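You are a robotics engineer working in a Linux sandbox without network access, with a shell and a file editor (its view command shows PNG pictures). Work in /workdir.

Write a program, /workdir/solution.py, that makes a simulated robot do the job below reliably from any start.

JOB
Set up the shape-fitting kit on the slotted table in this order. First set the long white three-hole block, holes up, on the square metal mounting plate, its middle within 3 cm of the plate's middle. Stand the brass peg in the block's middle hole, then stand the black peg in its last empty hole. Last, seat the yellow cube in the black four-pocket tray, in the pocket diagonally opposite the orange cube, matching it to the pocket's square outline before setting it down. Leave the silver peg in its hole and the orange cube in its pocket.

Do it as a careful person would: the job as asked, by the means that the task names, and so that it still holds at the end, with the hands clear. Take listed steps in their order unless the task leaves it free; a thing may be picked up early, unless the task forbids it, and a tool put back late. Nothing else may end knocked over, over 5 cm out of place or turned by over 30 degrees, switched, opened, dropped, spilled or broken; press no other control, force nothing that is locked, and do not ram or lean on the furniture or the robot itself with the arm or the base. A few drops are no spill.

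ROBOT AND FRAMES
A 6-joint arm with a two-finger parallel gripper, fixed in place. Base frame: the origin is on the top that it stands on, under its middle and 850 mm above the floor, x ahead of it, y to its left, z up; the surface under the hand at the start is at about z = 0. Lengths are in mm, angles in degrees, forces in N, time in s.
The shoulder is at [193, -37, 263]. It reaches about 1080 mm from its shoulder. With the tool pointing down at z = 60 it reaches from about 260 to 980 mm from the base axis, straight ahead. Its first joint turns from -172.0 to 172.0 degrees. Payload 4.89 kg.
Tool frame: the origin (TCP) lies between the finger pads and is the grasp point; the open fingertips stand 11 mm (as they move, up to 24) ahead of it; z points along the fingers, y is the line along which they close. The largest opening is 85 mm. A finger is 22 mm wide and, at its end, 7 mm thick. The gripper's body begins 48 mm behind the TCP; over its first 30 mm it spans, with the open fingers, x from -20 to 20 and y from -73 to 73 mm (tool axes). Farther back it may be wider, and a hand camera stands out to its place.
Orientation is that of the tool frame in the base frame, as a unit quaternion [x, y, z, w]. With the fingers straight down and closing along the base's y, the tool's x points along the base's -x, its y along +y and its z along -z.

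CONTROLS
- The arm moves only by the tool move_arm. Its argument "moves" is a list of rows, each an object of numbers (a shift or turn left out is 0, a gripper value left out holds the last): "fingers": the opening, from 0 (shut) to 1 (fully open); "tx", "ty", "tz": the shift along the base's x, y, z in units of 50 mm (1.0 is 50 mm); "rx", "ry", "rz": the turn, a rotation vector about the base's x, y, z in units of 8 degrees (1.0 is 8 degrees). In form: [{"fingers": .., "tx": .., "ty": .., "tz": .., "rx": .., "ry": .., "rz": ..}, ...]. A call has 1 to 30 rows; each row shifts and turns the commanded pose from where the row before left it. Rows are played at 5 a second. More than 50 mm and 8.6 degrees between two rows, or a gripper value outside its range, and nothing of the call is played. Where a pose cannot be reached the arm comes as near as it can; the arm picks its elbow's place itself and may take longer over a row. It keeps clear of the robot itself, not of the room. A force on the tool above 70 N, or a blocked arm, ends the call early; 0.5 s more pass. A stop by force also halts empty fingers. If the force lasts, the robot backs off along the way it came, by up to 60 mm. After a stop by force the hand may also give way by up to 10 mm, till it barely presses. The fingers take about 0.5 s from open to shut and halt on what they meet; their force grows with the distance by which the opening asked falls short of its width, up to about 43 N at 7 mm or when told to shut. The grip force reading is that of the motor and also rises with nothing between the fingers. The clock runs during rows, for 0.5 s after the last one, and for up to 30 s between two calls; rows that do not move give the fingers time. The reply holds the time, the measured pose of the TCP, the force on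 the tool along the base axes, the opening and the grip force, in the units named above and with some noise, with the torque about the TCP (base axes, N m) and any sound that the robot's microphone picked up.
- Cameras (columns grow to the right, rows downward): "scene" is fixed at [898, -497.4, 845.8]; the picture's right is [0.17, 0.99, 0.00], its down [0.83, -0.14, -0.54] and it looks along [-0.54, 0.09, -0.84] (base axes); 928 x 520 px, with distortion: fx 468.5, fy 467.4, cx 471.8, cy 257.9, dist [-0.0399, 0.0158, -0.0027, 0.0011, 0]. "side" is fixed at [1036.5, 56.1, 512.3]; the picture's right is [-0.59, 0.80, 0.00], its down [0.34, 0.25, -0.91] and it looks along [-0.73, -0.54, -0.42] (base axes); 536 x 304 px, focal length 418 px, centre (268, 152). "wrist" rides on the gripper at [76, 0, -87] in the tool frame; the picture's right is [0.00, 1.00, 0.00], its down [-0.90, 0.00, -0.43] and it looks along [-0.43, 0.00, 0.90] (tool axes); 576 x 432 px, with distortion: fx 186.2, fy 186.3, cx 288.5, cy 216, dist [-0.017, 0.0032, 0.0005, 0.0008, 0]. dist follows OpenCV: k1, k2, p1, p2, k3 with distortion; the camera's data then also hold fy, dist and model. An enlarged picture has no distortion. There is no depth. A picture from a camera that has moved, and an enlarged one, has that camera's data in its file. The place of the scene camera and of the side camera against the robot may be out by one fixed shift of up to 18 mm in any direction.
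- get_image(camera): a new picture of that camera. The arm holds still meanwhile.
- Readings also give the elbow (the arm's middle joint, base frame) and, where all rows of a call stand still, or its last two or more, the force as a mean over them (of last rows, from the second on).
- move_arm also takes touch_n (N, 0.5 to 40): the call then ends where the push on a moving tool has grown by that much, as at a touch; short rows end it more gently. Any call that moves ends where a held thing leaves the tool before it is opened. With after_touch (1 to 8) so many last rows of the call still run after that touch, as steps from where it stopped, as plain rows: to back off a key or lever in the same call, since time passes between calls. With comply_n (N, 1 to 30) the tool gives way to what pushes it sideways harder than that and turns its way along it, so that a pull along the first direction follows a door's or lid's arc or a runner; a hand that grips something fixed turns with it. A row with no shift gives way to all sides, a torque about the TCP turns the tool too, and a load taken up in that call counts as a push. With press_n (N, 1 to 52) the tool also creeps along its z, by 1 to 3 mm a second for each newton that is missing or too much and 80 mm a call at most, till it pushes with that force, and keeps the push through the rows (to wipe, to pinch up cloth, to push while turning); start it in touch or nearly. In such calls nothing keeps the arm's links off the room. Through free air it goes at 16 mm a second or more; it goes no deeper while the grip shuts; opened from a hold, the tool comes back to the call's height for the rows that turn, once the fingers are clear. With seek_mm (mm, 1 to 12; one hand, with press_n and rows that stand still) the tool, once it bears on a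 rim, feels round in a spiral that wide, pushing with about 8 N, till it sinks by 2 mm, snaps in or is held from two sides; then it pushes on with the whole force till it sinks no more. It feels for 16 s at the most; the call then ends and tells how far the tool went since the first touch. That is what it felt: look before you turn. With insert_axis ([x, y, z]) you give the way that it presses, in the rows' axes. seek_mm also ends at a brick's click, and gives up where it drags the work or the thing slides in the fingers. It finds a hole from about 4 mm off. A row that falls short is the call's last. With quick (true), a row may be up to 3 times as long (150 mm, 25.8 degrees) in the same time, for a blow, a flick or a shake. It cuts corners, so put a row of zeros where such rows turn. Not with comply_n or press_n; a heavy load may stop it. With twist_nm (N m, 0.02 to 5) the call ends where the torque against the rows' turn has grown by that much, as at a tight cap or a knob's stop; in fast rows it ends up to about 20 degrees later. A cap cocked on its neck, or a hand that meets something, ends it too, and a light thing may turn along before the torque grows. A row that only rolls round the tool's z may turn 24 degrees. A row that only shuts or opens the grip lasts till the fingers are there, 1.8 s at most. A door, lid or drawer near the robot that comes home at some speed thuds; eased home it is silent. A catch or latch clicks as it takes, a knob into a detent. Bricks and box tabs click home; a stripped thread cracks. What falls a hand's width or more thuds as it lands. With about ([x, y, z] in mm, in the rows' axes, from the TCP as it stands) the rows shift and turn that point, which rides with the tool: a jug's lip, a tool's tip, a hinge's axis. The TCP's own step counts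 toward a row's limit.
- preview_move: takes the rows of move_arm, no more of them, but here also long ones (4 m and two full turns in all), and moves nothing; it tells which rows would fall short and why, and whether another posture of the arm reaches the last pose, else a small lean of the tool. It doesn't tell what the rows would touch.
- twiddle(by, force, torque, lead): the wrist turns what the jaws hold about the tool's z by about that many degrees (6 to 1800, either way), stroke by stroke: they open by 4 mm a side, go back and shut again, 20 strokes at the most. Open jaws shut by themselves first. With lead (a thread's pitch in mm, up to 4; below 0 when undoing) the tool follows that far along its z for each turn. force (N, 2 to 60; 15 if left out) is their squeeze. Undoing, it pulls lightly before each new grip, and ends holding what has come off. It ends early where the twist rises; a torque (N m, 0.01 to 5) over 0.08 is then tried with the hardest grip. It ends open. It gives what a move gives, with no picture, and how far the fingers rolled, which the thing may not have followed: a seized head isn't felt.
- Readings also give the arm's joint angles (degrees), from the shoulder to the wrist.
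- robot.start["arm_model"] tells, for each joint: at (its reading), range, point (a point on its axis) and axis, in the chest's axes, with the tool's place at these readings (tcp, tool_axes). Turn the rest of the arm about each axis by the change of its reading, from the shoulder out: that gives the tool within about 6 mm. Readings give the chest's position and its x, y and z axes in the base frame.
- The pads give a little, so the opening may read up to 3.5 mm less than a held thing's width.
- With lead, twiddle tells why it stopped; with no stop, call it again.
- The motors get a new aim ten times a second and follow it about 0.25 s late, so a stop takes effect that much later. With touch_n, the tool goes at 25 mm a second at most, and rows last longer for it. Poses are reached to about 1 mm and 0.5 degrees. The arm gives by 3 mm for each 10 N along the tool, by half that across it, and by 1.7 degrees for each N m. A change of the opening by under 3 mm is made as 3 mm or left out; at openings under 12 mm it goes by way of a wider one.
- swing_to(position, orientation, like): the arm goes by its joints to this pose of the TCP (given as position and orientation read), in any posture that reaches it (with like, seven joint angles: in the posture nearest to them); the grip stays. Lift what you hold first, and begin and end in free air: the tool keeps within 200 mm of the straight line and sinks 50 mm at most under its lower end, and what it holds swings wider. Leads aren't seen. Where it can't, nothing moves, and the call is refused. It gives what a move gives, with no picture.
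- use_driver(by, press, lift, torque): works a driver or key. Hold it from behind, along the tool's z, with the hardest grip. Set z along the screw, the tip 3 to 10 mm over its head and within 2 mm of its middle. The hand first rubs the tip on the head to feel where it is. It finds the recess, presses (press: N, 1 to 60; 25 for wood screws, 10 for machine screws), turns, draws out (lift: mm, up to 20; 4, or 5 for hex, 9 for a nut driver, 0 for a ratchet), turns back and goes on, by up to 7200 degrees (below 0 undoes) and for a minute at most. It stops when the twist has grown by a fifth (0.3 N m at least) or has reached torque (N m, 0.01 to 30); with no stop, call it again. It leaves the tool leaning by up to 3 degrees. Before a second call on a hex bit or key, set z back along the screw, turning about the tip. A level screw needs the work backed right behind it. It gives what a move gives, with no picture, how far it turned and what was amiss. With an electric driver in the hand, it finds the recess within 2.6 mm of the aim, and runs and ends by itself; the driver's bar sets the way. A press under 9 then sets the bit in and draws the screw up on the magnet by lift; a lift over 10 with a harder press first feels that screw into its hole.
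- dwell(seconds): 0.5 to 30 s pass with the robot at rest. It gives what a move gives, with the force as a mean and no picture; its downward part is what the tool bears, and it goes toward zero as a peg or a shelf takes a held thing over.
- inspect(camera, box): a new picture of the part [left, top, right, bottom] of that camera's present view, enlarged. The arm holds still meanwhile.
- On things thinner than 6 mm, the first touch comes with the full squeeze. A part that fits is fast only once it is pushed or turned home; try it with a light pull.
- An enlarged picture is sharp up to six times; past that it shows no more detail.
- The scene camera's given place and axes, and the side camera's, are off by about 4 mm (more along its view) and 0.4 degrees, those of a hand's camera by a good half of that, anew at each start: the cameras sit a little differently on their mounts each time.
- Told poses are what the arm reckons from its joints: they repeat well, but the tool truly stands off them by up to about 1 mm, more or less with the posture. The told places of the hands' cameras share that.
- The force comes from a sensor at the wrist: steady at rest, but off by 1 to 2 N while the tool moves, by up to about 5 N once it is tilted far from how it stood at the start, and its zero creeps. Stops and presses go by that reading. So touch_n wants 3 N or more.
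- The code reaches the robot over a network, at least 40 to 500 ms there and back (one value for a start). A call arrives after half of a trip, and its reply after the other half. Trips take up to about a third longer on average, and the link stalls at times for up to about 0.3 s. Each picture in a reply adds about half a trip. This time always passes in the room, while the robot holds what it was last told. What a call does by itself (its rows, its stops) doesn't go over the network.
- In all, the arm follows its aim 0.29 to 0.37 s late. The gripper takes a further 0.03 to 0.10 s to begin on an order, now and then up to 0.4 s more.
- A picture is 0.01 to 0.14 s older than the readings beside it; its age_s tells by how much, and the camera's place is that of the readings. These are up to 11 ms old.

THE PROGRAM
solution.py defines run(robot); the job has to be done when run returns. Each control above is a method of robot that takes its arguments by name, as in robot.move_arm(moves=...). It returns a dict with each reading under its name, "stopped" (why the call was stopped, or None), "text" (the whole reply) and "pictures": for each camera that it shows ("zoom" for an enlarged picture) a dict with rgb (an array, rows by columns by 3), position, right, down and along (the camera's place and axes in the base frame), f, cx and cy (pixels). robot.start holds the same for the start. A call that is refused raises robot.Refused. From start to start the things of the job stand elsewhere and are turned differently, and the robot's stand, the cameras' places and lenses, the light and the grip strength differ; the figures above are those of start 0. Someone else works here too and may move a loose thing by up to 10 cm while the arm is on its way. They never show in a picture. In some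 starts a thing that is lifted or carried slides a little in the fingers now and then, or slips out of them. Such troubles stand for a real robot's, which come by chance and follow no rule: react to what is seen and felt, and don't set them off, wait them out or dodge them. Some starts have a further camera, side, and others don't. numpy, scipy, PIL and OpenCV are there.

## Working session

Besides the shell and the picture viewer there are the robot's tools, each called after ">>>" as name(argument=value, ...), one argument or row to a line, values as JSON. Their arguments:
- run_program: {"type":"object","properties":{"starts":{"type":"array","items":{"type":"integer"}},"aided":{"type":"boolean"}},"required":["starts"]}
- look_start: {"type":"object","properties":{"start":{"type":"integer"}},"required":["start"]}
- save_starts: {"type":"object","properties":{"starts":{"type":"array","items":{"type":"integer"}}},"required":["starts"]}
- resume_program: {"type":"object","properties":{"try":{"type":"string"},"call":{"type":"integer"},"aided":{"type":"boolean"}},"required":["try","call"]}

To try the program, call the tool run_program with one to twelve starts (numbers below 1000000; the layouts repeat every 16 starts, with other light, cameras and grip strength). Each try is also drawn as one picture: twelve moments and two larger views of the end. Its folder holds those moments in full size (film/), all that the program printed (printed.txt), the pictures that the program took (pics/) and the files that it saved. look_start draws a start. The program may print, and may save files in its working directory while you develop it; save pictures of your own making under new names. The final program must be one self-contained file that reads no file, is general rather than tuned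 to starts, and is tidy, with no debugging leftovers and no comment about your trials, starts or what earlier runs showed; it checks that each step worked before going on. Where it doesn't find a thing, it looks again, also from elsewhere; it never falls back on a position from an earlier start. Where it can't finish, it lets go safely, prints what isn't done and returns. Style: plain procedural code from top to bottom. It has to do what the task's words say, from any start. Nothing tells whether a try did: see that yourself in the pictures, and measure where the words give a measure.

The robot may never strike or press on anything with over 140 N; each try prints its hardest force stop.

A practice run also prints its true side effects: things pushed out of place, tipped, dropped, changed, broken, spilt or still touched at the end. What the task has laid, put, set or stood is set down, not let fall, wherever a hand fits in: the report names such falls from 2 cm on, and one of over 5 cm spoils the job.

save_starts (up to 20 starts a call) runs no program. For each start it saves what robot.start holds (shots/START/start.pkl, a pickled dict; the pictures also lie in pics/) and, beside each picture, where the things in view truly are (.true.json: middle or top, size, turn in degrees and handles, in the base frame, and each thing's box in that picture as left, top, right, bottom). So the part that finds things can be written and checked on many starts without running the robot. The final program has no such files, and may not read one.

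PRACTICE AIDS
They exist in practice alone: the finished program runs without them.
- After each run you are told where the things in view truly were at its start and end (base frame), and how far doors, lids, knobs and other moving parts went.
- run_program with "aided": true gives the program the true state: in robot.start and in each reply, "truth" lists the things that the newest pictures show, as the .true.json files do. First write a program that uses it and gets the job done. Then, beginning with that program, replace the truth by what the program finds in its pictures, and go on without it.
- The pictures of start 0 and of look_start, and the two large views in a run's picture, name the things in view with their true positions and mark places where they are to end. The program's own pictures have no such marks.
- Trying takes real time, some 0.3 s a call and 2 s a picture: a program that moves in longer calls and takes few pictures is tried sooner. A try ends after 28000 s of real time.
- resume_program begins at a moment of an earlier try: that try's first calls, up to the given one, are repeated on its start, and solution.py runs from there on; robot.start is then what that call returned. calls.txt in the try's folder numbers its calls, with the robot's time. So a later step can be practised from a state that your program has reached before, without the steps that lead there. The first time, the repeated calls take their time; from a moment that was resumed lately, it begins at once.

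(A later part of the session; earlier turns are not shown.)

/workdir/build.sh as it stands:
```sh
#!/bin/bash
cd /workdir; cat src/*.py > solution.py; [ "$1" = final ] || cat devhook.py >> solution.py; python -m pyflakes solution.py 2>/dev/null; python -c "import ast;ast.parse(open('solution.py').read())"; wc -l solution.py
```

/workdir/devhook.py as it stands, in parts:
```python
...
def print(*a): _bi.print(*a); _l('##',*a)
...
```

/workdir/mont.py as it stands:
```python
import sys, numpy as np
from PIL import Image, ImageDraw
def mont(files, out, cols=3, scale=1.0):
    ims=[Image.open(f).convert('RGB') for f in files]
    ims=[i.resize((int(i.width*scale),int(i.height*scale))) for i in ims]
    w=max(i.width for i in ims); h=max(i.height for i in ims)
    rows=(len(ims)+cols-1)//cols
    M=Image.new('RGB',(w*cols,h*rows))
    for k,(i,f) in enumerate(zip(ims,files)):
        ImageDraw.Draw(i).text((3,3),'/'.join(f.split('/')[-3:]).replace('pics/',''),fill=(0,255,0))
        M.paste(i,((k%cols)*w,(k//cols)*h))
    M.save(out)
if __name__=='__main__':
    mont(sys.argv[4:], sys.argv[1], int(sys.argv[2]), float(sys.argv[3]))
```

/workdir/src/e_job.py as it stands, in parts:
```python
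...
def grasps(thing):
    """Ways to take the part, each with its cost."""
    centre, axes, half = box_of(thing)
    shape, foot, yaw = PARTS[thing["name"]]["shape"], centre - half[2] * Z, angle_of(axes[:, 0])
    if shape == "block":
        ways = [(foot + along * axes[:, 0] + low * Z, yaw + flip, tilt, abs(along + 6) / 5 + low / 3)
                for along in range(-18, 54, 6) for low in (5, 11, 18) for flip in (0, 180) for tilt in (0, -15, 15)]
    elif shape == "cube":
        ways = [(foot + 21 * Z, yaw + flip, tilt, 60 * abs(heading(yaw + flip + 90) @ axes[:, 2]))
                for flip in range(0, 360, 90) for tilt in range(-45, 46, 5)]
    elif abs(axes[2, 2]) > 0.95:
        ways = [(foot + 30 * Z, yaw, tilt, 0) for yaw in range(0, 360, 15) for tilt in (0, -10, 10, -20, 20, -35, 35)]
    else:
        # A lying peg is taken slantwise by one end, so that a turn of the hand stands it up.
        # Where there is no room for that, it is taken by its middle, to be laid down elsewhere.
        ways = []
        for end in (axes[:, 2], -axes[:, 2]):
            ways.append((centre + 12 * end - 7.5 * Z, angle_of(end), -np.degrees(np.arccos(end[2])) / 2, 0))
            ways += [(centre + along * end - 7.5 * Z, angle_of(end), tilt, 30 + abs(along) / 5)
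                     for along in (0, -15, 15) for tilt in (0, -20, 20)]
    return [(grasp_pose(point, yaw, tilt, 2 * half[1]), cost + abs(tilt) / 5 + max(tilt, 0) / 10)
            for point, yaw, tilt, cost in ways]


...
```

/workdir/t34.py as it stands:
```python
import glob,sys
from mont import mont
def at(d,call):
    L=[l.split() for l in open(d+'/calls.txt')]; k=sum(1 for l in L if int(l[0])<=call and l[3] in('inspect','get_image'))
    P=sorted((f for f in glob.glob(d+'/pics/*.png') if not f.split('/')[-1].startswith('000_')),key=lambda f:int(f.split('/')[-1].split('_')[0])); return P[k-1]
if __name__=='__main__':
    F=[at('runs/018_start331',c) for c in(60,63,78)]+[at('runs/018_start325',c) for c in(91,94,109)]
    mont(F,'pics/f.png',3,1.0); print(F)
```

>>> resume_program(
  try="018_start331",
  call=63,
)

```text
start 331: the program ran to its end; ended at 346 s after 95 calls; force stops 4, the hardest at 70 N; side effects: none; picture: runs/020_start331/film.png
truly, at the start (base frame, mm): peg block middle [229.0, -272.0, 15.0], turned 90.0 degrees; mounting plate top [215.0, -551.0, 15.0], turned 90.0 degrees; brass peg middle [325.0, -200.0, 30.0], turned 90.0 degrees; peg block's middle hole top [229.0, -272.0, 5.0], turned 90.0 degrees; plastic peg middle [308.0, -326.0, 30.0], turned 179.0 degrees; peg block's right hole top [229.0, -227.0, 5.0], turned 90.0 degrees; yellow cube middle [604.0, -753.0, 25.0], turned 93.0 degrees; pallet's back right pocket top [516.0, -520.0, 4.0], turned 90.0 degrees; feeder power switch middle [571.0, -191.0, 115.0], turned to -12.0 degrees (shut -12.0, open 12.0); hopper lid middle [653.0, -171.0, 148.0], turned to -0.0 degrees (shut 0.0, open 110.0); socket screw middle [610.0, -176.0, 104.0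], turned 173.0 degrees; socket screw middle [654.0, -201.0, 104.0], turned 95.0 degrees; socket screw middle [645.0, -147.0, 104.0], turned 125.0 degrees; screw feeder middle [670.0, -171.0, 75.0], turned 90.0 degrees; feeder cord middle [555.0, -70.0, 14.0]; feeder plug middle [702.0, -60.0, 29.0], turned 90.0 degrees
truly, at the end (base frame, mm): peg block middle [229.0, -264.0, 15.0], turned 90.0 degrees; mounting plate top [215.0, -551.0, 15.0], turned 90.0 degrees; brass peg middle [325.0, -200.0, 30.0], turned 90.0 degrees; peg block's middle hole top [229.0, -264.0, 5.0], turned 90.0 degrees; plastic peg middle [308.0, -326.0, 30.0], turned 179.0 degrees; peg block's right hole top [229.0, -219.0, 5.0], turned 90.0 degrees; yellow cube middle [604.0, -753.0, 25.0], turned 93.0 degrees; pallet's back right pocket top [516.0, -520.0, 4.0], turned 90.0 degrees; aluminium peg middle [230.0, -310.0, 35.0], turned 89.0 degrees; feeder power switch middle [571.0, -191.0, 115.0], turned to -12.0 degrees (shut -12.0, open 12.0); feeder cord middle [555.0, -70.0, 14.0]; socket screw middle [610.0, -176.0, 104.0], turned 173.0 degrees; cube pallet middle [545.0, -550.0, 9.0], turned 90.0 degrees; socket screw middle [645.0, -147.0, 104.0], turned 125.0 degrees; hopper lid middle [653.0, -171.0, 148.0], turned to -0.0 degrees (shut 0.0, open 110.0)
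truly, parts that move: feeder power switch turns from -12 (shut) to 12 (open) degrees: -12 at the start, -12 to -12 on the way, -12 at the end; hopper lid turns from 0 (shut) to 110 (open) degrees: -0 at the start, -0 to -0 on the way, -0 at the end
21 ['20.9>20.8 F0', '21.5>23.7 F-0 STOP', '21.0>20.8 F1', '21.8>22.8 F1 STOP', '(open stop)', '21.2>21.0 F1', '20.8>20.5 F16']
23 ['23.1>23.3 F1', '22.8>23.0 F1', '23.2>23.2 F0', '22.8>23.6 F0', '22.5>23.8 F0', '(open stop)', '22.7>24.1 F1']
25 ['24.7>24.7 F1', '25.2>24.8 F0', '24.6>25.0 F1', '25.7>25.4 F0', '25.3>25.1 F1', '25.1>25.2 F0']
27 ['27.6>27.1 F1', '27.2>26.9 F0', '27.2>26.7 F13', '26.8>26.9 F1', '27.3>26.4 F22', '27.4>27.3 F1']
30 ['30.5>30.2 F0', '30.2>29.8 F1', '29.7>29.4 F0', '30.3>30.1 F1', '30.6>30.5 F1', '30.3>30.0 F0']
touch [229.7, -278.5, 17.7] 66.3 stopped in row 15: the force on the tool changed by as much as was asked; the commanded pose now lies on the row's line, as far along as the tool got
```

```bash
cd /workdir && cat > solution.py <<'E'
def run(robot):
    F = lambda g, **k: dict(fingers=g / 85, **k)
    r = robot.start
    out = {}
    for k in range(14):
        for z in (22.5, 26.5, 29.5):
            r = robot.move_arm(moves=[dict(tz=(z - r['position'][2]) / 50), F(76), F(76)])
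            z0 = r['position'][2]
            r = robot.move_arm(moves=[F(0)] * 3)
            s = '%.0f%s' % (r['ft_force'][2], 'S' if r['stopped'] else '')
            r = robot.move_arm(moves=[F(76)] * 3)
            if r['stopped']:
                s += 'o'; r = robot.move_arm(moves=[F(76)] * 3)
            out.setdefault(z, []).append(s)
    for z in out: print(z, ' '.join(out[z]))
    robot.move_arm(moves=[dict(tz=0.5)] * 3)
E
```

```text
(no output)
```

>>> resume_program(
  try="018_start331",
  call=63,
)

```text
start 331: the program ran to its end; ended at 409 s after 129 calls; force stops 5, the hardest at 70 N; side effects: none; picture: runs/021_start331/film.png
truly, at the start (base frame, mm): peg block middle [229.0, -272.0, 15.0], turned 90.0 degrees; mounting plate top [215.0, -551.0, 15.0], turned 90.0 degrees; brass peg middle [325.0, -200.0, 30.0], turned 90.0 degrees; peg block's middle hole top [229.0, -272.0, 5.0], turned 90.0 degrees; plastic peg middle [308.0, -326.0, 30.0], turned 179.0 degrees; peg block's right hole top [229.0, -227.0, 5.0], turned 90.0 degrees; yellow cube middle [604.0, -753.0, 25.0], turned 93.0 degrees; pallet's back right pocket top [516.0, -520.0, 4.0], turned 90.0 degrees; feeder power switch middle [571.0, -191.0, 115.0], turned to -12.0 degrees (shut -12.0, open 12.0); hopper lid middle [653.0, -171.0, 148.0], turned to -0.0 degrees (shut 0.0, open 110.0); socket screw middle [610.0, -176.0, 104.0], turned 173.0 degrees; socket screw middle [654.0, -201.0, 104.0], turned 95.0 degrees; socket screw middle [645.0, -147.0, 104.0], turned 125.0 degrees; screw feeder middle [670.0, -171.0, 75.0], turned 90.0 degrees; feeder cord middle [555.0, -70.0, 14.0]; feeder plug middle [702.0, -60.0, 29.0], turned 90.0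 degrees
truly, at the end (base frame, mm): peg block middle [230.0, -267.0, 15.0], turned 90.0 degrees; mounting plate top [215.0, -551.0, 15.0], turned 90.0 degrees; brass peg middle [325.0, -200.0, 30.0], turned 90.0 degrees; peg block's middle hole top [230.0, -267.0, 5.0], turned 90.0 degrees; plastic peg middle [308.0, -326.0, 30.0], turned 179.0 degrees; peg block's right hole top [230.0, -222.0, 5.0], turned 90.0 degrees; yellow cube middle [604.0, -753.0, 25.0], turned 93.0 degrees; pallet's back right pocket top [516.0, -520.0, 4.0], turned 90.0 degrees; aluminium peg middle [231.0, -313.0, 35.0], turned 88.0 degrees; feeder power switch middle [571.0, -191.0, 115.0], turned to -12.0 degrees (shut -12.0, open 12.0); socket screw middle [610.0, -176.0, 104.0], turned 173.0 degrees; feeder cord middle [555.0, -70.0, 14.0]; cube pallet middle [545.0, -550.0, 9.0], turned 90.0 degrees; socket screw middle [645.0, -147.0, 104.0], turned 125.0 degrees; hopper lid middle [653.0, -171.0, 148.0], turned to -0.0 degrees (shut 0.0, open 110.0)
truly, parts that move: feeder power switch turns from -12 (shut) to 12 (open) degrees: -12 at the start, -12 to -12 on the way, -12 at the end; hopper lid turns from 0 (shut) to 110 (open) degrees: -0 at the start, -0 to -0 on the way, -0 at the end
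22.5 1S 1 1S 2o 2 18 29So 1 1 1 2 1 18 56
26.5 0 1 1 1 0 8 1 1 1 0 9 -0 2 1
29.5 0 2 1 8 1 17 1 0 0 0 1 0 1 1
```

```bash
cd /workdir && sed -i 's/for low in (5, 11, 18)/for low in (9, 13, 18)/' src/e_job.py && ./build.sh final && diff cand_v2.py solution.py; cp solution.py cand_v3.py; rm -rf src_v3; cp -r src src_v3
```

```text
1177 solution.py
884c884
<                 for along in range(-18, 54, 6) for low in (5, 11, 18) for flip in (0, 180) for tilt in (0, -15, 15)]
---
>                 for along in range(-18, 54, 6) for low in (9, 13, 18) for flip in (0, 180) for tilt in (0, -15, 15)]
```

>>> run_program(
  starts=[332,333,334,335,427,416,417,418,419,420,421,422],
)

```text
start 332: the program ran to its end; ended at 387 s after 183 calls; force stops 0; side effects: none; picture: runs/022_start332/film.png
truly, at the start (base frame, mm): peg block middle [558.0, -348.0, 15.0], turned 0.0 degrees; mounting plate top [348.0, -215.0, 15.0], turned 0.0 degrees; brass peg middle [700.0, -325.0, 30.0], turned 0.0 degrees; peg block's middle hole top [558.0, -348.0, 5.0], turned 0.0 degrees; plastic peg middle [485.0, -597.0, 30.0], turned -159.0 degrees; peg block's right hole top [603.0, -348.0, 5.0], turned 0.0 degrees; yellow cube middle [62.0, -663.0, 25.0], turned 75.0 degrees; pallet's back right pocket top [379.0, -516.0, 4.0], turned 0.0 degrees; aluminium peg middle [513.0, -348.0, 35.0], turned 0.0 degrees
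truly, at the end (base frame, mm): peg block middle [350.0, -214.0, 30.0], turned 0.0 degrees; mounting plate top [348.0, -215.0, 15.0], turned 0.0 degrees; brass peg middle [350.0, -214.0, 50.0], turned -136.0 degrees; peg block's middle hole top [350.0, -214.0, 20.0], turned 0.0 degrees; plastic peg middle [395.0, -214.0, 50.0], turned 81.0 degrees; peg block's right hole top [395.0, -214.0, 20.0], turned 0.0 degrees; yellow cube middle [381.0, -516.0, 29.0], turned 90.0 degrees; pallet's back right pocket top [380.0, -516.0, 4.0], turned 0.0 degrees; aluminium peg middle [305.0, -214.0, 50.0], turned 0.0 degrees; red cube middle [76.0, -202.0, 25.0], turned -22.0 degrees
truly, parts that move: feeder power switch turns from -12 (shut) to 12 (open) degrees: -12 at the start, -12 to -12 on the way, -12 at the end; hopper lid turns from 0 (shut) to 110 (open) degrees: -0 at the start, -0 to -0 on the way, -0 at the end; emergency stop button slides from 0 (shut) to 5 (open) mm: 0 at the start, 0 to 0 on the way, 0 at the end; pendant power button slides from 0 (shut) to 2 (open) mm: -0 at the start, -0 to -0 on the way, -0 at the end; upper table drawer slides from 0 (shut) to 360 (open) mm: 0 at the start, 0 to 0 on the way, 0 at the end; lower table drawer slides from 0 (shut) to 360 (open) mm: 0 at the start, 0 to 0 on the way, 0 at the end
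The block is in place.
The brass peg is in place.
The black peg is in place.
The yellow cube is in place.
The kit is set up.

start 333: the program ran to its end; ended at 344 s after 177 calls; force stops 0; side effects: none; picture: runs/022_start333/film.png
truly, at the start (base frame, mm): peg block middle [433.0, -145.0, 15.0], turned 90.0 degrees; mounting plate top [215.0, -501.0, 15.0], turned 90.0 degrees; brass peg middle [325.0, -150.0, 30.0], turned 90.0 degrees; peg block's middle hole top [433.0, -145.0, 5.0], turned 90.0 degrees; plastic peg middle [497.0, -175.0, 30.0], turned -127.0 degrees; peg block's right hole top [433.0, -100.0, 5.0], turned 90.0 degrees; yellow cube middle [710.0, -569.0, 25.0], turned -135.0 degrees; pallet's back right pocket top [516.0, -470.0, 4.0], turned 90.0 degrees; feeder power switch middle [571.0, -141.0, 115.0], turned to -12.0 degrees (shut -12.0, open 12.0); hopper lid middle [653.0, -121.0, 148.0], turned to -0.0 degrees (shut 0.0, open 110.0); socket screw middle [654.0, -151.0, 104.0], turned 95.0 degrees; socket screw middle [645.0, -97.0, 104.0], turned 125.0 degrees; aluminium peg middle [433.0, -190.0, 35.0], turned 90.0 degrees; screw feeder middle [670.0, -121.0, 75.0], turned 90.0 degrees; feeder cord middle [555.0, -20.0, 14.0]; feeder plug middle [702.0, -10.0, 29.0], turned 90.0 degrees
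truly, at the end (base frame, mm): peg block middle [215.0, -503.0, 30.0], turned 90.0 degrees; mounting plate top [215.0, -501.0, 15.0], turned 90.0 degrees; brass peg middle [215.0, -502.0, 50.0], turned 60.0 degrees; peg block's middle hole top [215.0, -503.0, 20.0], turned 90.0 degrees; plastic peg middle [214.0, -458.0, 50.0], turned 143.0 degrees; peg block's right hole top [214.0, -458.0, 20.0], turned 90.0 degrees; yellow cube middle [516.0, -470.0, 29.0], turned 180.0 degrees; pallet's back right pocket top [516.0, -470.0, 4.0], turned 90.0 degrees; aluminium peg middle [215.0, -548.0, 50.0], turned 90.0 degrees; red cube middle [202.0, -774.0, 25.0], turned 68.0 degrees; cube pallet middle [545.0, -500.0, 9.0], turned 90.0 degrees; orange cube middle [575.0, -529.0, 29.0], turned 90.0 degrees
truly, parts that move: feeder power switch turns from -12 (shut) to 12 (open) degrees: -12 at the start, -12 to -12 on the way, -12 at the end; hopper lid turns from 0 (shut) to 110 (open) degrees: -0 at the start, -0 to -0 on the way, -0 at the end; emergency stop button slides from 0 (shut) to 5 (open) mm: 0 at the start, 0 to 0 on the way, 0 at the end
The block is in place.
The brass peg is in place.
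The black peg is in place.
The yellow cube is in place.
The kit is set up.

start 334: the program ran to its end; ended at 2163 s after 1082 calls; force stops 0; side effects: none; picture: runs/022_start334/film.png
truly, at the start (base frame, mm): peg block middle [350.0, -391.0, 15.0], turned 90.0 degrees; mounting plate top [215.0, -551.0, 15.0], turned 90.0 degrees; brass peg middle [325.0, -200.0, 30.0], turned 90.0 degrees; peg block's middle hole top [350.0, -391.0, 5.0], turned 90.0 degrees; plastic peg middle [508.0, -193.0, 30.0], turned -125.0 degrees; peg block's right hole top [350.0, -346.0, 5.0], turned 90.0 degrees; yellow cube middle [471.0, -650.0, 25.0], turned 90.0 degrees; pallet's back right pocket top [516.0, -520.0, 4.0], turned 90.0 degrees; feeder power switch middle [571.0, -191.0, 115.0], turned to -12.0 degrees (shut -12.0, open 12.0); hopper lid middle [653.0, -171.0, 148.0], turned to -0.0 degrees (shut 0.0, open 110.0); socket screw middle [610.0, -176.0, 104.0], turned 173.0 degrees; socket screw middle [645.0, -147.0, 104.0], turned 125.0 degrees; socket screw middle [654.0, -201.0, 104.0], turned 95.0 degrees; feeder cord middle [555.0, -70.0, 14.0]; screw feeder middle [670.0, -171.0, 75.0], turned 90.0 degrees; feeder plug middle [702.0, -60.0, 29.0], turned 90.0 degrees
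truly, at the end (base frame, mm): peg block middle [215.0, -551.0, 30.0], turned 90.0 degrees; mounting plate top [215.0, -551.0, 15.0], turned 90.0 degrees; brass peg middle [215.0, -551.0, 50.0], turned 62.0 degrees; peg block's middle hole top [215.0, -551.0, 20.0], turned 90.0 degrees; plastic peg middle [416.0, -265.0, 10.0], turned -89.0 degrees; peg block's right hole top [215.0, -506.0, 20.0], turned 90.0 degrees; yellow cube middle [471.0, -650.0, 25.0], turned 90.0 degrees; pallet's back right pocket top [516.0, -520.0, 4.0], turned 90.0 degrees; feeder power switch middle [571.0, -191.0, 115.0], turned to -12.0 degrees (shut -12.0, open 12.0); socket screw middle [610.0, -176.0, 104.0], turned 173.0 degrees; hopper lid middle [653.0, -171.0, 148.0], turned to -0.0 degrees (shut 0.0, open 110.0); socket screw middle [654.0, -201.0, 104.0], turned 95.0 degrees; socket screw middle [645.0, -147.0, 104.0], turned 125.0 degrees; screw feeder middle [670.0, -171.0, 75.0], turned 90.0 degrees; feeder cord middle [555.0, -70.0, 14.0]; cube pallet middle [545.0, -550.0, 9.0], turned 90.0 degrees
truly, parts that move: feeder power switch turns from -12 (shut) to 12 (open) degrees: -12 at the start, -12 to -12 on the way, -12 at the end; hopper lid turns from 0 (shut) to 110 (open) degrees: -0 at the start, -0 to -0 on the way, -0 at the end; upper table drawer slides from 0 (shut) to 360 (open) mm: 0 at the start, 0 to 0 on the way, 0 at the end
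le: the black peg slipped out of the fingers.
Trouble: the black peg is not where it was.
Trouble: the black peg is not where it was.
Trouble: the black peg is not where it was.
Trouble: the black peg is not where it was.
Trouble: the black peg is not where it was.
Trouble: the black peg is not where it was.
Trouble: the black peg is not where it was.
Trouble: the black peg is not where it was.
Trouble: the black peg is not where it was.
Trouble: the black peg is not where it was.
Trouble: the black peg is not where it was.
Trouble: the black peg is not where it was.
Trouble: the black peg is not where it was.
Trouble: the black peg is not where it was.
Trouble: the black peg is not where it was.
Trouble: the black peg is not where it was.
Trouble: the black peg is not where it was.
Trouble: the black peg is not where it was.
Trouble: the black peg is not where it was.
Trouble: the black peg is not where it was.
Trouble: the black peg is not where it was.
Trouble: the black peg is not where it was.
Trouble: the black peg is not where it was.
Trouble: the black peg is not where it was.
Trouble: the black peg is not where it was.
Trouble: the black peg is not where it was.
Trouble: the black peg is not where it was.
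Trouble: the black peg is not where it was.
Trouble: the black peg is not where it was.
Trouble: the black peg is not where it was.
Trouble: the black peg is not where it was.
Trouble: the black peg is not where it was.
Trouble: the black peg is not where it was.
Trouble: the black peg is not where it was.
Trouble: the black peg is not where it was.
Trouble: the black peg is not where it was.
Trouble: the black peg is not where it was.
Trouble: the black peg is not where it was.
Trouble: the black peg is not where it was.
Trouble: the black peg is not where it was.
Trouble: the black peg is not where it was.
Trouble: the black peg is not where it was.
Trouble: the black peg is not where it was.
Trouble: the black peg is not where it was.
Trouble: the black peg is not where it was.
Trouble: the black peg is not where it was.
Trouble: the black peg is not where it was.
Trouble: the black peg is not where it was.
Trouble: the black peg is not where it was.
Trouble: the black peg is not where it was.
Trouble: the black peg is not where it was.
Trouble: the black peg is not where it was.
Trouble: the black peg is not where it was.
Trouble: the black peg is not where it was.
Trouble: the black peg is not where it was.
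Not done: black peg, yellow cube.

start 335: the program ran to its end; ended at 344 s after 180 calls; force stops 0; side effects: none; picture: runs/022_start335/film.png
truly, at the start (base frame, mm): peg block middle [383.0, -506.0, 15.0], turned 90.0 degrees; mounting plate top [215.0, -552.0, 15.0], turned 90.0 degrees; brass peg middle [325.0, -200.0, 30.0], turned 90.0 degrees; peg block's middle hole top [383.0, -506.0, 5.0], turned 90.0 degrees; plastic peg middle [494.0, -411.0, 30.0], turned -47.0 degrees; peg block's right hole top [383.0, -461.0, 5.0], turned 90.0 degrees; yellow cube middle [715.0, -573.0, 25.0], turned -80.0 degrees; pallet's back right pocket top [516.0, -521.0, 4.0], turned 90.0 degrees; aluminium peg middle [383.0, -551.0, 35.0], turned 90.0 degrees; cube pallet middle [545.0, -550.0, 9.0], turned 90.0 degrees; orange cube middle [575.0, -580.0, 29.0], turned 90.0 degrees; red cube middle [202.0, -824.0, 25.0], turned 68.0 degrees
truly, at the end (base frame, mm): peg block middle [215.0, -552.0, 30.0], turned 90.0 degrees; mounting plate top [215.0, -552.0, 15.0], turned 90.0 degrees; brass peg middle [216.0, -551.0, 50.0], turned 60.0 degrees; peg block's middle hole top [215.0, -552.0, 20.0], turned 90.0 degrees; plastic peg middle [216.0, -506.0, 50.0], turned -78.0 degrees; peg block's right hole top [216.0, -507.0, 20.0], turned 90.0 degrees; yellow cube middle [515.0, -520.0, 29.0], turned -90.0 degrees; pallet's back right pocket top [516.0, -520.0, 4.0], turned 90.0 degrees; aluminium peg middle [215.0, -597.0, 50.0], turned 90.0 degrees; cube pallet middle [545.0, -550.0, 9.0], turned 90.0 degrees; red cube middle [202.0, -824.0, 25.0], turned 68.0 degrees; orange cube middle [575.0, -580.0, 29.0], turned 90.0 degrees
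truly, parts that move: feeder power switch turns from -12 (shut) to 12 (open) degrees: -12 at the start, -12 to -12 on the way, -12 at the end; hopper lid turns from 0 (shut) to 110 (open) degrees: -0 at the start, -0 to -0 on the way, -0 at the end; pendant power button slides from 0 (shut) to 2 (open) mm: -0 at the start, -0 to -0 on the way, -0 at the end; emergency stop button slides from 0 (shut) to 5 (open) mm: 0 at the start, 0 to 0 on the way, 0 at the end
The block is in place.
The brass peg is in place.
The black peg is in place.
The yellow cube is in place.
The kit is set up.

start 427: the program ran to its end; ended at 360 s after 185 calls; force stops 0; side effects: none; picture: runs/022_start427/film.png
truly, at the start (base frame, mm): peg block middle [229.0, -272.0, 15.0], turned 90.0 degrees; mounting plate top [215.0, -552.0, 15.0], turned 90.0 degrees; brass peg middle [325.0, -200.0, 30.0], turned 90.0 degrees; peg block's middle hole top [229.0, -272.0, 5.0], turned 90.0 degrees; plastic peg middle [308.0, -326.0, 30.0], turned 179.0 degrees; peg block's right hole top [229.0, -227.0, 5.0], turned 90.0 degrees; yellow cube middle [604.0, -753.0, 25.0], turned 93.0 degrees; pallet's back right pocket top [516.0, -521.0, 4.0], turned 90.0 degrees; feeder power switch middle [571.0, -192.0, 115.0], turned to -12.0 degrees (shut -12.0, open 12.0); hopper lid middle [653.0, -172.0, 148.0], turned to -0.0 degrees (shut 0.0, open 110.0); socket screw middle [610.0, -176.0, 104.0], turned 173.0 degrees; socket screw middle [654.0, -201.0, 104.0], turned 95.0 degrees; socket screw middle [645.0, -147.0, 104.0], turned 125.0 degrees; screw feeder middle [670.0, -172.0, 75.0], turned 90.0 degrees; aluminium peg middle [229.0, -317.0, 35.0], turned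 90.0 degrees; feeder cord middle [555.0, -70.0, 14.0]
truly, at the end (base frame, mm): peg block middle [216.0, -553.0, 30.0], turned 90.0 degrees; mounting plate top [215.0, -552.0, 15.0], turned 90.0 degrees; brass peg middle [216.0, -553.0, 50.0], turned 60.0 degrees; peg block's middle hole top [216.0, -553.0, 20.0], turned 90.0 degrees; plastic peg middle [215.0, -509.0, 50.0], turned 165.0 degrees; peg block's right hole top [216.0, -508.0, 20.0], turned 90.0 degrees; yellow cube middle [515.0, -521.0, 29.0], turned 90.0 degrees; pallet's back right pocket top [516.0, -521.0, 4.0], turned 90.0 degrees; aluminium peg middle [216.0, -598.0, 50.0], turned 90.0 degrees; cube pallet middle [545.0, -550.0, 9.0], turned 90.0 degrees; red cube middle [202.0, -824.0, 25.0], turned 68.0 degrees; orange cube middle [575.0, -580.0, 29.0], turned 90.0 degrees
truly, parts that move: feeder power switch turns from -12 (shut) to 12 (open) degrees: -12 at the start, -12 to -12 on the way, -12 at the end; hopper lid turns from 0 (shut) to 110 (open) degrees: -0 at the start, -0 to -0 on the way, -0 at the end; pendant power button slides from 0 (shut) to 2 (open) mm: -0 at the start, -0 to -0 on the way, -0 at the end; emergency stop button slides from 0 (shut) to 5 (open) mm: 0 at the start, 0 to 0 on the way, 0 at the end
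The block is in place.
The brass peg is in place.
The black peg is in place.
The yellow cube is in place.
The kit is set up.

start 416: the program ran to its end; ended at 515 s after 269 calls; force stops 0; side effects: none; picture: runs/022_start416/film.png
truly, at the start (base frame, mm): peg block middle [278.0, -364.0, 15.0], turned 90.0 degrees; mounting plate top [215.0, -551.0, 15.0], turned 90.0 degrees; brass peg middle [325.0, -200.0, 30.0], turned 90.0 degrees; peg block's middle hole top [278.0, -364.0, 5.0], turned 90.0 degrees; plastic peg middle [653.0, -449.0, 30.0], turned -37.0 degrees; peg block's right hole top [278.0, -319.0, 5.0], turned 90.0 degrees; yellow cube middle [724.0, -532.0, 25.0], turned -13.0 degrees; pallet's back right pocket top [516.0, -520.0, 4.0], turned 90.0 degrees; aluminium peg middle [278.0, -409.0, 35.0], turned 90.0 degrees; cube pallet middle [545.0, -550.0, 9.0], turned 90.0 degrees; orange cube middle [575.0, -579.0, 29.0], turned 90.0 degrees; red cube middle [202.0, -824.0, 25.0], turned 68.0 degrees
truly, at the end (base frame, mm): peg block middle [214.0, -552.0, 30.0], turned 92.0 degrees; mounting plate top [215.0, -551.0, 15.0], turned 90.0 degrees; brass peg middle [215.0, -551.0, 50.0], turned 70.0 degrees; peg block's middle hole top [214.0, -552.0, 20.0], turned 92.0 degrees; plastic peg middle [212.0, -507.0, 50.0], turned -79.0 degrees; peg block's right hole top [213.0, -507.0, 20.0], turned 92.0 degrees; yellow cube middle [516.0, -520.0, 29.0], turned -90.0 degrees; pallet's back right pocket top [516.0, -520.0, 4.0], turned 90.0 degrees; aluminium peg middle [217.0, -597.0, 50.0], turned 83.0 degrees; red cube middle [202.0, -824.0, 25.0], turned 68.0 degrees; cube pallet middle [545.0,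 -550.0, 9.0], turned 90.0 degrees; orange cube middle [575.0, -579.0, 29.0], turned 90.0 degrees
truly, parts that move: feeder power switch turns from -12 (shut) to 12 (open) degrees: -12 at the start, -12 to -12 on the way, -12 at the end; hopper lid turns from 0 (shut) to 110 (open) degrees: -0 at the start, -0 to -0 on the way, -0 at the end; emergency stop button slides from 0 (shut) to 5 (open) mm: 0 at the start, 0 to 0 on the way, 0 at the end
Trouble: the block slipped out of the fingers.
The block is in place.
Trouble: the brass peg slipped out of the fingers.
The brass peg was put down, to be taken afresh.
The brass peg is in place.
The black peg is in place.
The yellow cube is in place.
The kit is set up.

start 417: the program ran to its end; ended at 397 s after 182 calls; force stops 0; side effects: none; picture: runs/022_start417/film.png
truly, at the start (base frame, mm): peg block middle [437.0, -161.0, 15.0], turned 90.0 degrees; mounting plate top [215.0, -551.0, 15.0], turned 90.0 degrees; brass peg middle [325.0, -200.0, 30.0], turned 90.0 degrees; peg block's middle hole top [437.0, -161.0, 5.0], turned 90.0 degrees; plastic peg middle [558.0, -310.0, 30.0], turned -71.0 degrees; peg block's right hole top [437.0, -116.0, 5.0], turned 90.0 degrees; yellow cube middle [651.0, -635.0, 25.0], turned -2.0 degrees; pallet's back right pocket top [516.0, -520.0, 4.0], turned 90.0 degrees; feeder power switch middle [571.0, -191.0, 115.0], turned to -12.0 degrees (shut -12.0, open 12.0); socket screw middle [610.0, -176.0, 104.0], turned 173.0 degrees; hopper lid middle [653.0, -171.0, 148.0], turned to -0.0 degrees (shut 0.0, open 110.0); socket screw middle [654.0, -201.0, 104.0], turned 95.0 degrees; aluminium peg middle [437.0, -206.0, 35.0], turned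 90.0 degrees; socket screw middle [645.0, -147.0, 104.0], turned 125.0 degrees; screw feeder middle [670.0, -171.0, 75.0], turned 90.0 degrees; feeder cord middle [555.0, -70.0, 14.0]
truly, at the end (base frame, mm): peg block middle [214.0, -551.0, 30.0], turned 90.0 degrees; mounting plate top [215.0, -551.0, 15.0], turned 90.0 degrees; brass peg middle [214.0, -551.0, 50.0], turned 61.0 degrees; peg block's middle hole top [214.0, -551.0, 20.0], turned 90.0 degrees; plastic peg middle [215.0, -505.0, 50.0], turned 154.0 degrees; peg block's right hole top [214.0, -506.0, 20.0], turned 90.0 degrees; yellow cube middle [515.0, -519.0, 29.0], turned -90.0 degrees; pallet's back right pocket top [516.0, -520.0, 4.0], turned 90.0 degrees; aluminium peg middle [214.0, -596.0, 50.0], turned 90.0 degrees; cube pallet middle [545.0, -550.0, 9.0], turned 90.0 degrees; red cube middle [202.0, -824.0, 25.0], turned 68.0 degrees; orange cube middle [575.0, -579.0, 29.0], turned 90.0 degrees
truly, parts that move: feeder power switch turns from -12 (shut) to 12 (open) degrees: -12 at the start, -12 to -12 on the way, -12 at the end; hopper lid turns from 0 (shut) to 110 (open) degrees: -0 at the start, -0 to -0 on the way, -0 at the end; emergency stop button slides from 0 (shut) to 5 (open) mm: 0 at the start, 0 to 0 on the way, 0 at the end
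The block is in place.
The brass peg is in place.
The black peg is in place.
The yellow cube is in place.
The kit is set up.

start 418: the program ran to its end; ended at 418 s after 201 calls; force stops 0; side effects: none; picture: runs/022_start418/film.png
truly, at the start (base frame, mm): peg block middle [309.0, -425.0, 15.0], turned 0.0 degrees; mounting plate top [248.0, -215.0, 15.0], turned 0.0 degrees; brass peg middle [600.0, -325.0, 30.0], turned 0.0 degrees; peg block's middle hole top [309.0, -425.0, 5.0], turned 0.0 degrees; plastic peg middle [448.0, -649.0, 30.0], turned -3.0 degrees; peg block's right hole top [354.0, -425.0, 5.0], turned 0.0 degrees; yellow cube middle [101.0, -863.0, 25.0], turned -156.0 degrees; pallet's back right pocket top [279.0, -516.0, 4.0], turned 0.0 degrees
truly, at the end (base frame, mm): peg block middle [248.0, -216.0, 30.0], turned 0.0 degrees; mounting plate top [248.0, -215.0, 15.0], turned 0.0 degrees; brass peg middle [249.0, -216.0, 50.0], turned -133.0 degrees; peg block's middle hole top [248.0, -216.0, 20.0], turned 0.0 degrees; plastic peg middle [293.0, -215.0, 50.0], turned -152.0 degrees; peg block's right hole top [293.0, -215.0, 20.0], turned 0.0 degrees; yellow cube middle [280.0, -516.0, 29.0], turned 180.0 degrees; pallet's back right pocket top [280.0, -516.0, 4.0], turned 0.0 degrees; aluminium peg middle [203.0, -216.0, 50.0], turned 0.0 degrees; red cube middle [-24.0, -202.0, 25.0], turned -22.0 degrees
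truly, parts that move: feeder power switch turns from -12 (shut) to 12 (open) degrees: -12 at the start, -12 to -12 on the way, -12 at the end; hopper lid turns from 0 (shut) to 110 (open) degrees: -0 at the start, -0 to -0 on the way, -0 at the end; pendant power button slides from 0 (shut) to 2 (open) mm: -0 at the start, -0 to -0 on the way, -0 at the end; emergency stop button slides from 0 (shut) to 5 (open) mm: 0 at the start, 0 to 0 on the way, 0 at the end
The block is in place.
The brass peg is in place.
The black peg is in place.
The yellow cube is in place.
The kit is set up.

start 419: the program ran to its end; ended at 706 s after 346 calls; force stops 0; side effects: none; picture: runs/022_start419/film.png
truly, at the start (base frame, mm): peg block middle [586.0, 99.0, 15.0], turned 135.0 degrees; mounting plate top [542.0, -238.0, 15.0], turned 135.0 degrees; brass peg middle [371.0, 88.0, 30.0], turned 135.0 degrees; peg block's middle hole top [586.0, 99.0, 5.0], turned 135.0 degrees; plastic peg middle [486.0, 139.0, 30.0], turned -107.0 degrees; peg block's right hole top [555.0, 131.0, 5.0], turned 135.0 degrees; yellow cube middle [1033.0, -114.0, 25.0], turned -159.0 degrees; pallet's back right pocket top [733.0, -4.0, 4.0], turned 135.0 degrees; aluminium peg middle [618.0, 68.0, 35.0], turned 135.0 degrees; feeder power switch middle [539.0, 268.0, 115.0], turned to -12.0 degrees (shut -12.0, open 12.0); cube pallet middle [774.0, -4.0, 9.0], turned 135.0 degrees; socket screw middle [556.0, 306.0, 104.0], turned -142.0 degrees; orange cube middle [816.0, -4.0, 29.0], turned 135.0 degrees; socket screw middle [605.0, 320.0, 104.0], turned 140.0 degrees; hopper lid middle [583.0, 340.0, 148.0], turned to -0.0 degrees (shut 0.0, open 110.0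); socket screw middle [560.0, 352.0, 104.0], turned 170.0 degrees
truly, at the end (base frame, mm): peg block middle [542.0, -238.0, 30.0], turned 135.0 degrees; mounting plate top [542.0, -238.0, 15.0], turned 135.0 degrees; brass peg middle [581.0, -122.0, 8.0], turned 45.0 degrees; peg block's middle hole top [542.0, -238.0, 20.0], turned 135.0 degrees; plastic peg middle [314.0, 145.0, 8.0], turned 45.0 degrees; peg block's right hole top [510.0, -207.0, 20.0], turned 135.0 degrees; yellow cube middle [1033.0, -114.0, 25.0], turned -159.0 degrees; pallet's back right pocket top [733.0, -4.0, 4.0], turned 135.0 degrees; aluminium peg middle [574.0, -270.0, 50.0], turned 135.0 degrees; cube pallet middle [774.0, -4.0, 9.0], turned 135.0 degrees; orange cube middle [816.0, -4.0, 29.0], turned 135.0 degrees; feeder power switch middle [539.0, 268.0, 115.0], turned to -12.0 degrees (shut -12.0, open 12.0); socket screw middle [556.0, 306.0, 104.0], turned -142.0 degrees; socket screw middle [605.0, 320.0, 104.0], turned 140.0 degrees; hopper lid middle [583.0, 340.0, 148.0], turned to -0.0 degrees (shut 0.0, open 110.0)
truly, parts that move: feeder power switch turns from -12 (shut) to 12 (open) degrees: -12 at the start, -12 to -12 on the way, -12 at the end; hopper lid turns from 0 (shut) to 110 (open) degrees: -0 at the start, -0 to -0 on the way, -0 at the end
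The block is in place.
Trouble: the brass peg slipped out of the fingers.
The brass peg was put down, to be taken afresh.
The brass peg was put down, to be taken afresh.
Trouble: the brass peg slipped out of the fingers.
Trouble: the brass peg slipped out of the fingers.
Trouble: the brass peg slipped out of the fingers.
Trouble: no way was found to take hold of the brass peg.
Trouble: no way was found to take hold of the brass peg.
Trouble: no way was found to take hold of the brass peg.
Not done: brass peg, black peg, yellow cube.

start 420: the program ran to its end; ended at 397 s after 184 calls; force stops 0; side effects: none; picture: runs/022_start420/film.png
truly, at the start (base frame, mm): peg block middle [541.0, -150.0, 15.0], turned 0.0 degrees; mounting plate top [348.0, -215.0, 15.0], turned 0.0 degrees; brass peg middle [700.0, -325.0, 30.0], turned 0.0 degrees; peg block's middle hole top [541.0, -150.0, 5.0], turned 0.0 degrees; plastic peg middle [758.0, -439.0, 30.0], turned -18.0 degrees; peg block's right hole top [586.0, -150.0, 5.0], turned 0.0 degrees; yellow cube middle [77.0, -714.0, 25.0], turned 23.0 degrees; pallet's back right pocket top [379.0, -516.0, 4.0], turned 0.0 degrees; aluminium peg middle [496.0, -150.0, 35.0], turned 0.0 degrees
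truly, at the end (base frame, mm): peg block middle [349.0, -213.0, 30.0], turned 0.0 degrees; mounting plate top [348.0, -215.0, 15.0], turned 0.0 degrees; brass peg middle [348.0, -214.0, 50.0], turned -135.0 degrees; peg block's middle hole top [349.0, -213.0, 20.0], turned 0.0 degrees; plastic peg middle [393.0, -214.0, 50.0], turned -153.0 degrees; peg block's right hole top [394.0, -214.0, 20.0], turned 0.0 degrees; yellow cube middle [380.0, -516.0, 29.0], turned 0.0 degrees; pallet's back right pocket top [380.0, -516.0, 4.0], turned 0.0 degrees; aluminium peg middle [304.0, -213.0, 50.0], turned 0.0 degrees; red cube middle [76.0, -202.0, 25.0], turned -22.0 degrees
truly, parts that move: feeder power switch turns from -12 (shut) to 12 (open) degrees: -12 at the start, -12 to -12 on the way, -12 at the end; hopper lid turns from 0 (shut) to 110 (open) degrees: -0 at the start, -0 to -0 on the way, -0 at the end; emergency stop button slides from 0 (shut) to 5 (open) mm: 0 at the start, 0 to 0 on the way, 0 at the end; pendant power button slides from 0 (shut) to 2 (open) mm: -0 at the start, -0 to -0 on the way, -0 at the end; upper table drawer slides from 0 (shut) to 360 (open) mm: 0 at the start, 0 to 0 on the way, 0 at the end
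The block is in place.
The brass peg is in place.
The black peg is in place.
The yellow cube is in place.
The kit is set up.

start 421: the program ran to its end; ended at 495 s after 266 calls; force stops 0; side effects: none; picture: runs/022_start421/film.png
truly, at the start (base frame, mm): peg block middle [351.0, -475.0, 15.0], turned 90.0 degrees; mounting plate top [215.0, -551.0, 15.0], turned 90.0 degrees; brass peg middle [325.0, -200.0, 30.0], turned 90.0 degrees; peg block's middle hole top [351.0, -475.0, 5.0], turned 90.0 degrees; plastic peg middle [440.0, -357.0, 30.0], turned 164.0 degrees; peg block's right hole top [351.0, -430.0, 5.0], turned 90.0 degrees; yellow cube middle [439.0, -765.0, 25.0], turned -58.0 degrees; pallet's back right pocket top [516.0, -520.0, 4.0], turned 90.0 degrees; aluminium peg middle [351.0, -520.0, 35.0], turned 90.0 degrees; red cube middle [202.0, -824.0, 25.0], turned 68.0 degrees
truly, at the end (base frame, mm): peg block middle [216.0, -551.0, 30.0], turned 90.0 degrees; mounting plate top [215.0, -551.0, 15.0], turned 90.0 degrees; brass peg middle [216.0, -551.0, 50.0], turned 64.0 degrees; peg block's middle hole top [216.0, -551.0, 20.0], turned 90.0 degrees; plastic peg middle [216.0, -507.0, 50.0], turned 8.0 degrees; peg block's right hole top [216.0, -506.0, 20.0], turned 90.0 degrees; yellow cube middle [516.0, -521.0, 29.0], turned -91.0 degrees; pallet's back right pocket top [516.0, -520.0, 4.0], turned 90.0 degrees; aluminium peg middle [216.0, -596.0, 50.0], turned 90.0 degrees; cube pallet middle [545.0, -550.0, 9.0], turned 90.0 degrees; red cube middle [202.0, -824.0, 25.0], turned 68.0 degrees; orange cube middle [575.0, -579.0, 29.0], turned 90.0 degrees
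truly, parts that move: feeder power switch turns from -12 (shut) to 12 (open) degrees: -12 at the start, -12 to -12 on the way, -12 at the end; hopper lid turns from 0 (shut) to 110 (open) degrees: -0 at the start, -0 to -0 on the way, -0 at the end
The block is in place.
Trouble: the brass peg slipped out of the fingers.
The brass peg is in place.
Trouble: the black peg slipped out of the fingers.
The black peg was put down, to be taken afresh.
The black peg is in place.
The yellow cube is in place.
The kit is set up.

start 422: the program ran to its end; ended at 372 s after 182 calls; force stops 0; side effects: none; picture: runs/022_start422/film.png
truly, at the start (base frame, mm): peg block middle [552.0, -229.0, 15.0], turned 0.0 degrees; mounting plate top [248.0, -215.0, 15.0], turned 0.0 degrees; brass peg middle [600.0, -325.0, 30.0], turned 0.0 degrees; peg block's middle hole top [552.0, -229.0, 5.0], turned 0.0 degrees; plastic peg middle [399.0, -454.0, 30.0], turned 62.0 degrees; peg block's right hole top [597.0, -229.0, 5.0], turned 0.0 degrees; yellow cube middle [199.0, -684.0, 25.0], turned -101.0 degrees; pallet's back right pocket top [279.0, -516.0, 4.0], turned 0.0 degrees; aluminium peg middle [507.0, -229.0, 35.0], turned 0.0 degrees
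truly, at the end (base frame, mm): peg block middle [249.0, -215.0, 30.0], turned 0.0 degrees; mounting plate top [248.0, -215.0, 15.0], turned 0.0 degrees; brass peg middle [249.0, -215.0, 50.0], turned -135.0 degrees; peg block's middle hole top [249.0, -215.0, 20.0], turned 0.0 degrees; plastic peg middle [294.0, -216.0, 50.0], turned -59.0 degrees; peg block's right hole top [294.0, -215.0, 20.0], turned 0.0 degrees; yellow cube middle [280.0, -516.0, 29.0], turned -90.0 degrees; pallet's back right pocket top [280.0, -516.0, 4.0], turned 0.0 degrees; aluminium peg middle [204.0, -215.0, 50.0], turned 0.0 degrees
truly, parts that move: feeder power switch turns from -12 (shut) to 12 (open) degrees: -12 at the start, -12 to -12 on the way, -12 at the end; hopper lid turns from 0 (shut) to 110 (open) degrees: -0 at the start, -0 to -0 on the way, -0 at the end; emergency stop button slides from 0 (shut) to 5 (open) mm: 0 at the start, 0 to 0 on the way, 0 at the end; pendant power button slides from 0 (shut) to 2 (open) mm: -0 at the start, -0 to -0 on the way, -0 at the end
The block is in place.
The brass peg is in place.
The black peg is in place.
The yellow cube is in place.
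The kit is set up.
```

```bash
cd /workdir; head -5 runs/022_start334/printed.txt; grep -n dwell runs/022_start334/calls.txt runs/022_start419/calls.txt; n=$(grep -m1 dwell runs/022_start334/calls.txt | cut -d' ' -f1); awk -v n=$n '$1>n-4 && $1<n+60 {printf "%s %s;", $1, $4}' runs/022_start334/calls.txt
```

```text
The block is in place.
The brass peg is in place.
Trouble: the black peg slipped out of the fingers.
The black peg was put down, to be taken afresh.
Trouble: the black peg slipped out of the fingers.
runs/022_start334/calls.txt:127:127 257.2 s dwell
runs/022_start334/calls.txt:190:190 364.8 s dwell
runs/022_start419/calls.txt:97:97 226.8 s dwell
runs/022_start419/calls.txt:187:187 397.3 s dwell
runs/022_start419/calls.txt:243:243 506.6 s dwell
runs/022_start419/calls.txt:275:275 568.3 s dwell
124 inspect;125 preview_move;126 move_arm;127 dwell;128 move_arm;129 move_arm;130 inspect;131 move_arm;132 inspect;133 move_arm;134 inspect;135 move_arm;136 inspect;137 move_arm;138 inspect;139 move_arm;140 inspect;141 move_arm;142 inspect;143 move_arm;144 inspect;145 move_arm;146 inspect;147 move_arm;148 inspect;149 preview_move;150 move_arm;151 move_arm;152 move_arm;153 inspect;154 move_arm;155 move_arm;156 inspect;157 move_arm;158 move_arm;159 inspect;160 preview_move;161 move_arm;162 inspect;163 move_arm;164 move_arm;165 move_arm;166 move_arm;167 move_arm;168 move_arm;169 move_arm;170 inspect;171 move_arm;172 inspect;173 move_arm;174 inspect;175 move_arm;176 inspect;177 preview_move;178 move_arm;179 move_arm;180 move_arm;181 inspect;182 move_arm;183 move_arm;184 inspect;185 move_arm;186 move_arm;
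```

```bash
cd /workdir && awk '$1>188 && $1<262 {printf "%s%s ", $1, substr($4,1,1)}' runs/022_start334/calls.txt; python - <<'E'
from t34 import *
d='runs/022_start334'
L=[l.split() for l in open(d+'/calls.txt')]; C=[int(l[0]) for l in L if l[3] in('inspect','get_image') and int(l[0])>190][:20]
print(C); mont([at(d,c) for c in C[:16]],'pics/f.png',4,0.7)
E
```

```text
189m 190d 191m 192m 193i 194m 195i 196m 197i 198m 199i 200m 201i 202m 203i 204m 205i 206m 207i 208m 209i 210m 211i 212p 213m 214m 215m 216m 217i 218m 219m 220m 221i 222m 223i 224m 225i 226m 227i 228p 229m 230m 231m 232m 233i 234m 235m 236m 237i 238m 239i 240m 241i 242m 243i 244p 245m 246m 247m 248m 249i 250m 251m 252m 253i 254m 255i 256m 257i 258m 259i 260p 261m [193, 195, 197, 199, 201, 203, 205, 207, 209, 211, 217, 221, 223, 225, 227, 233, 237, 239, 241, 243]
```

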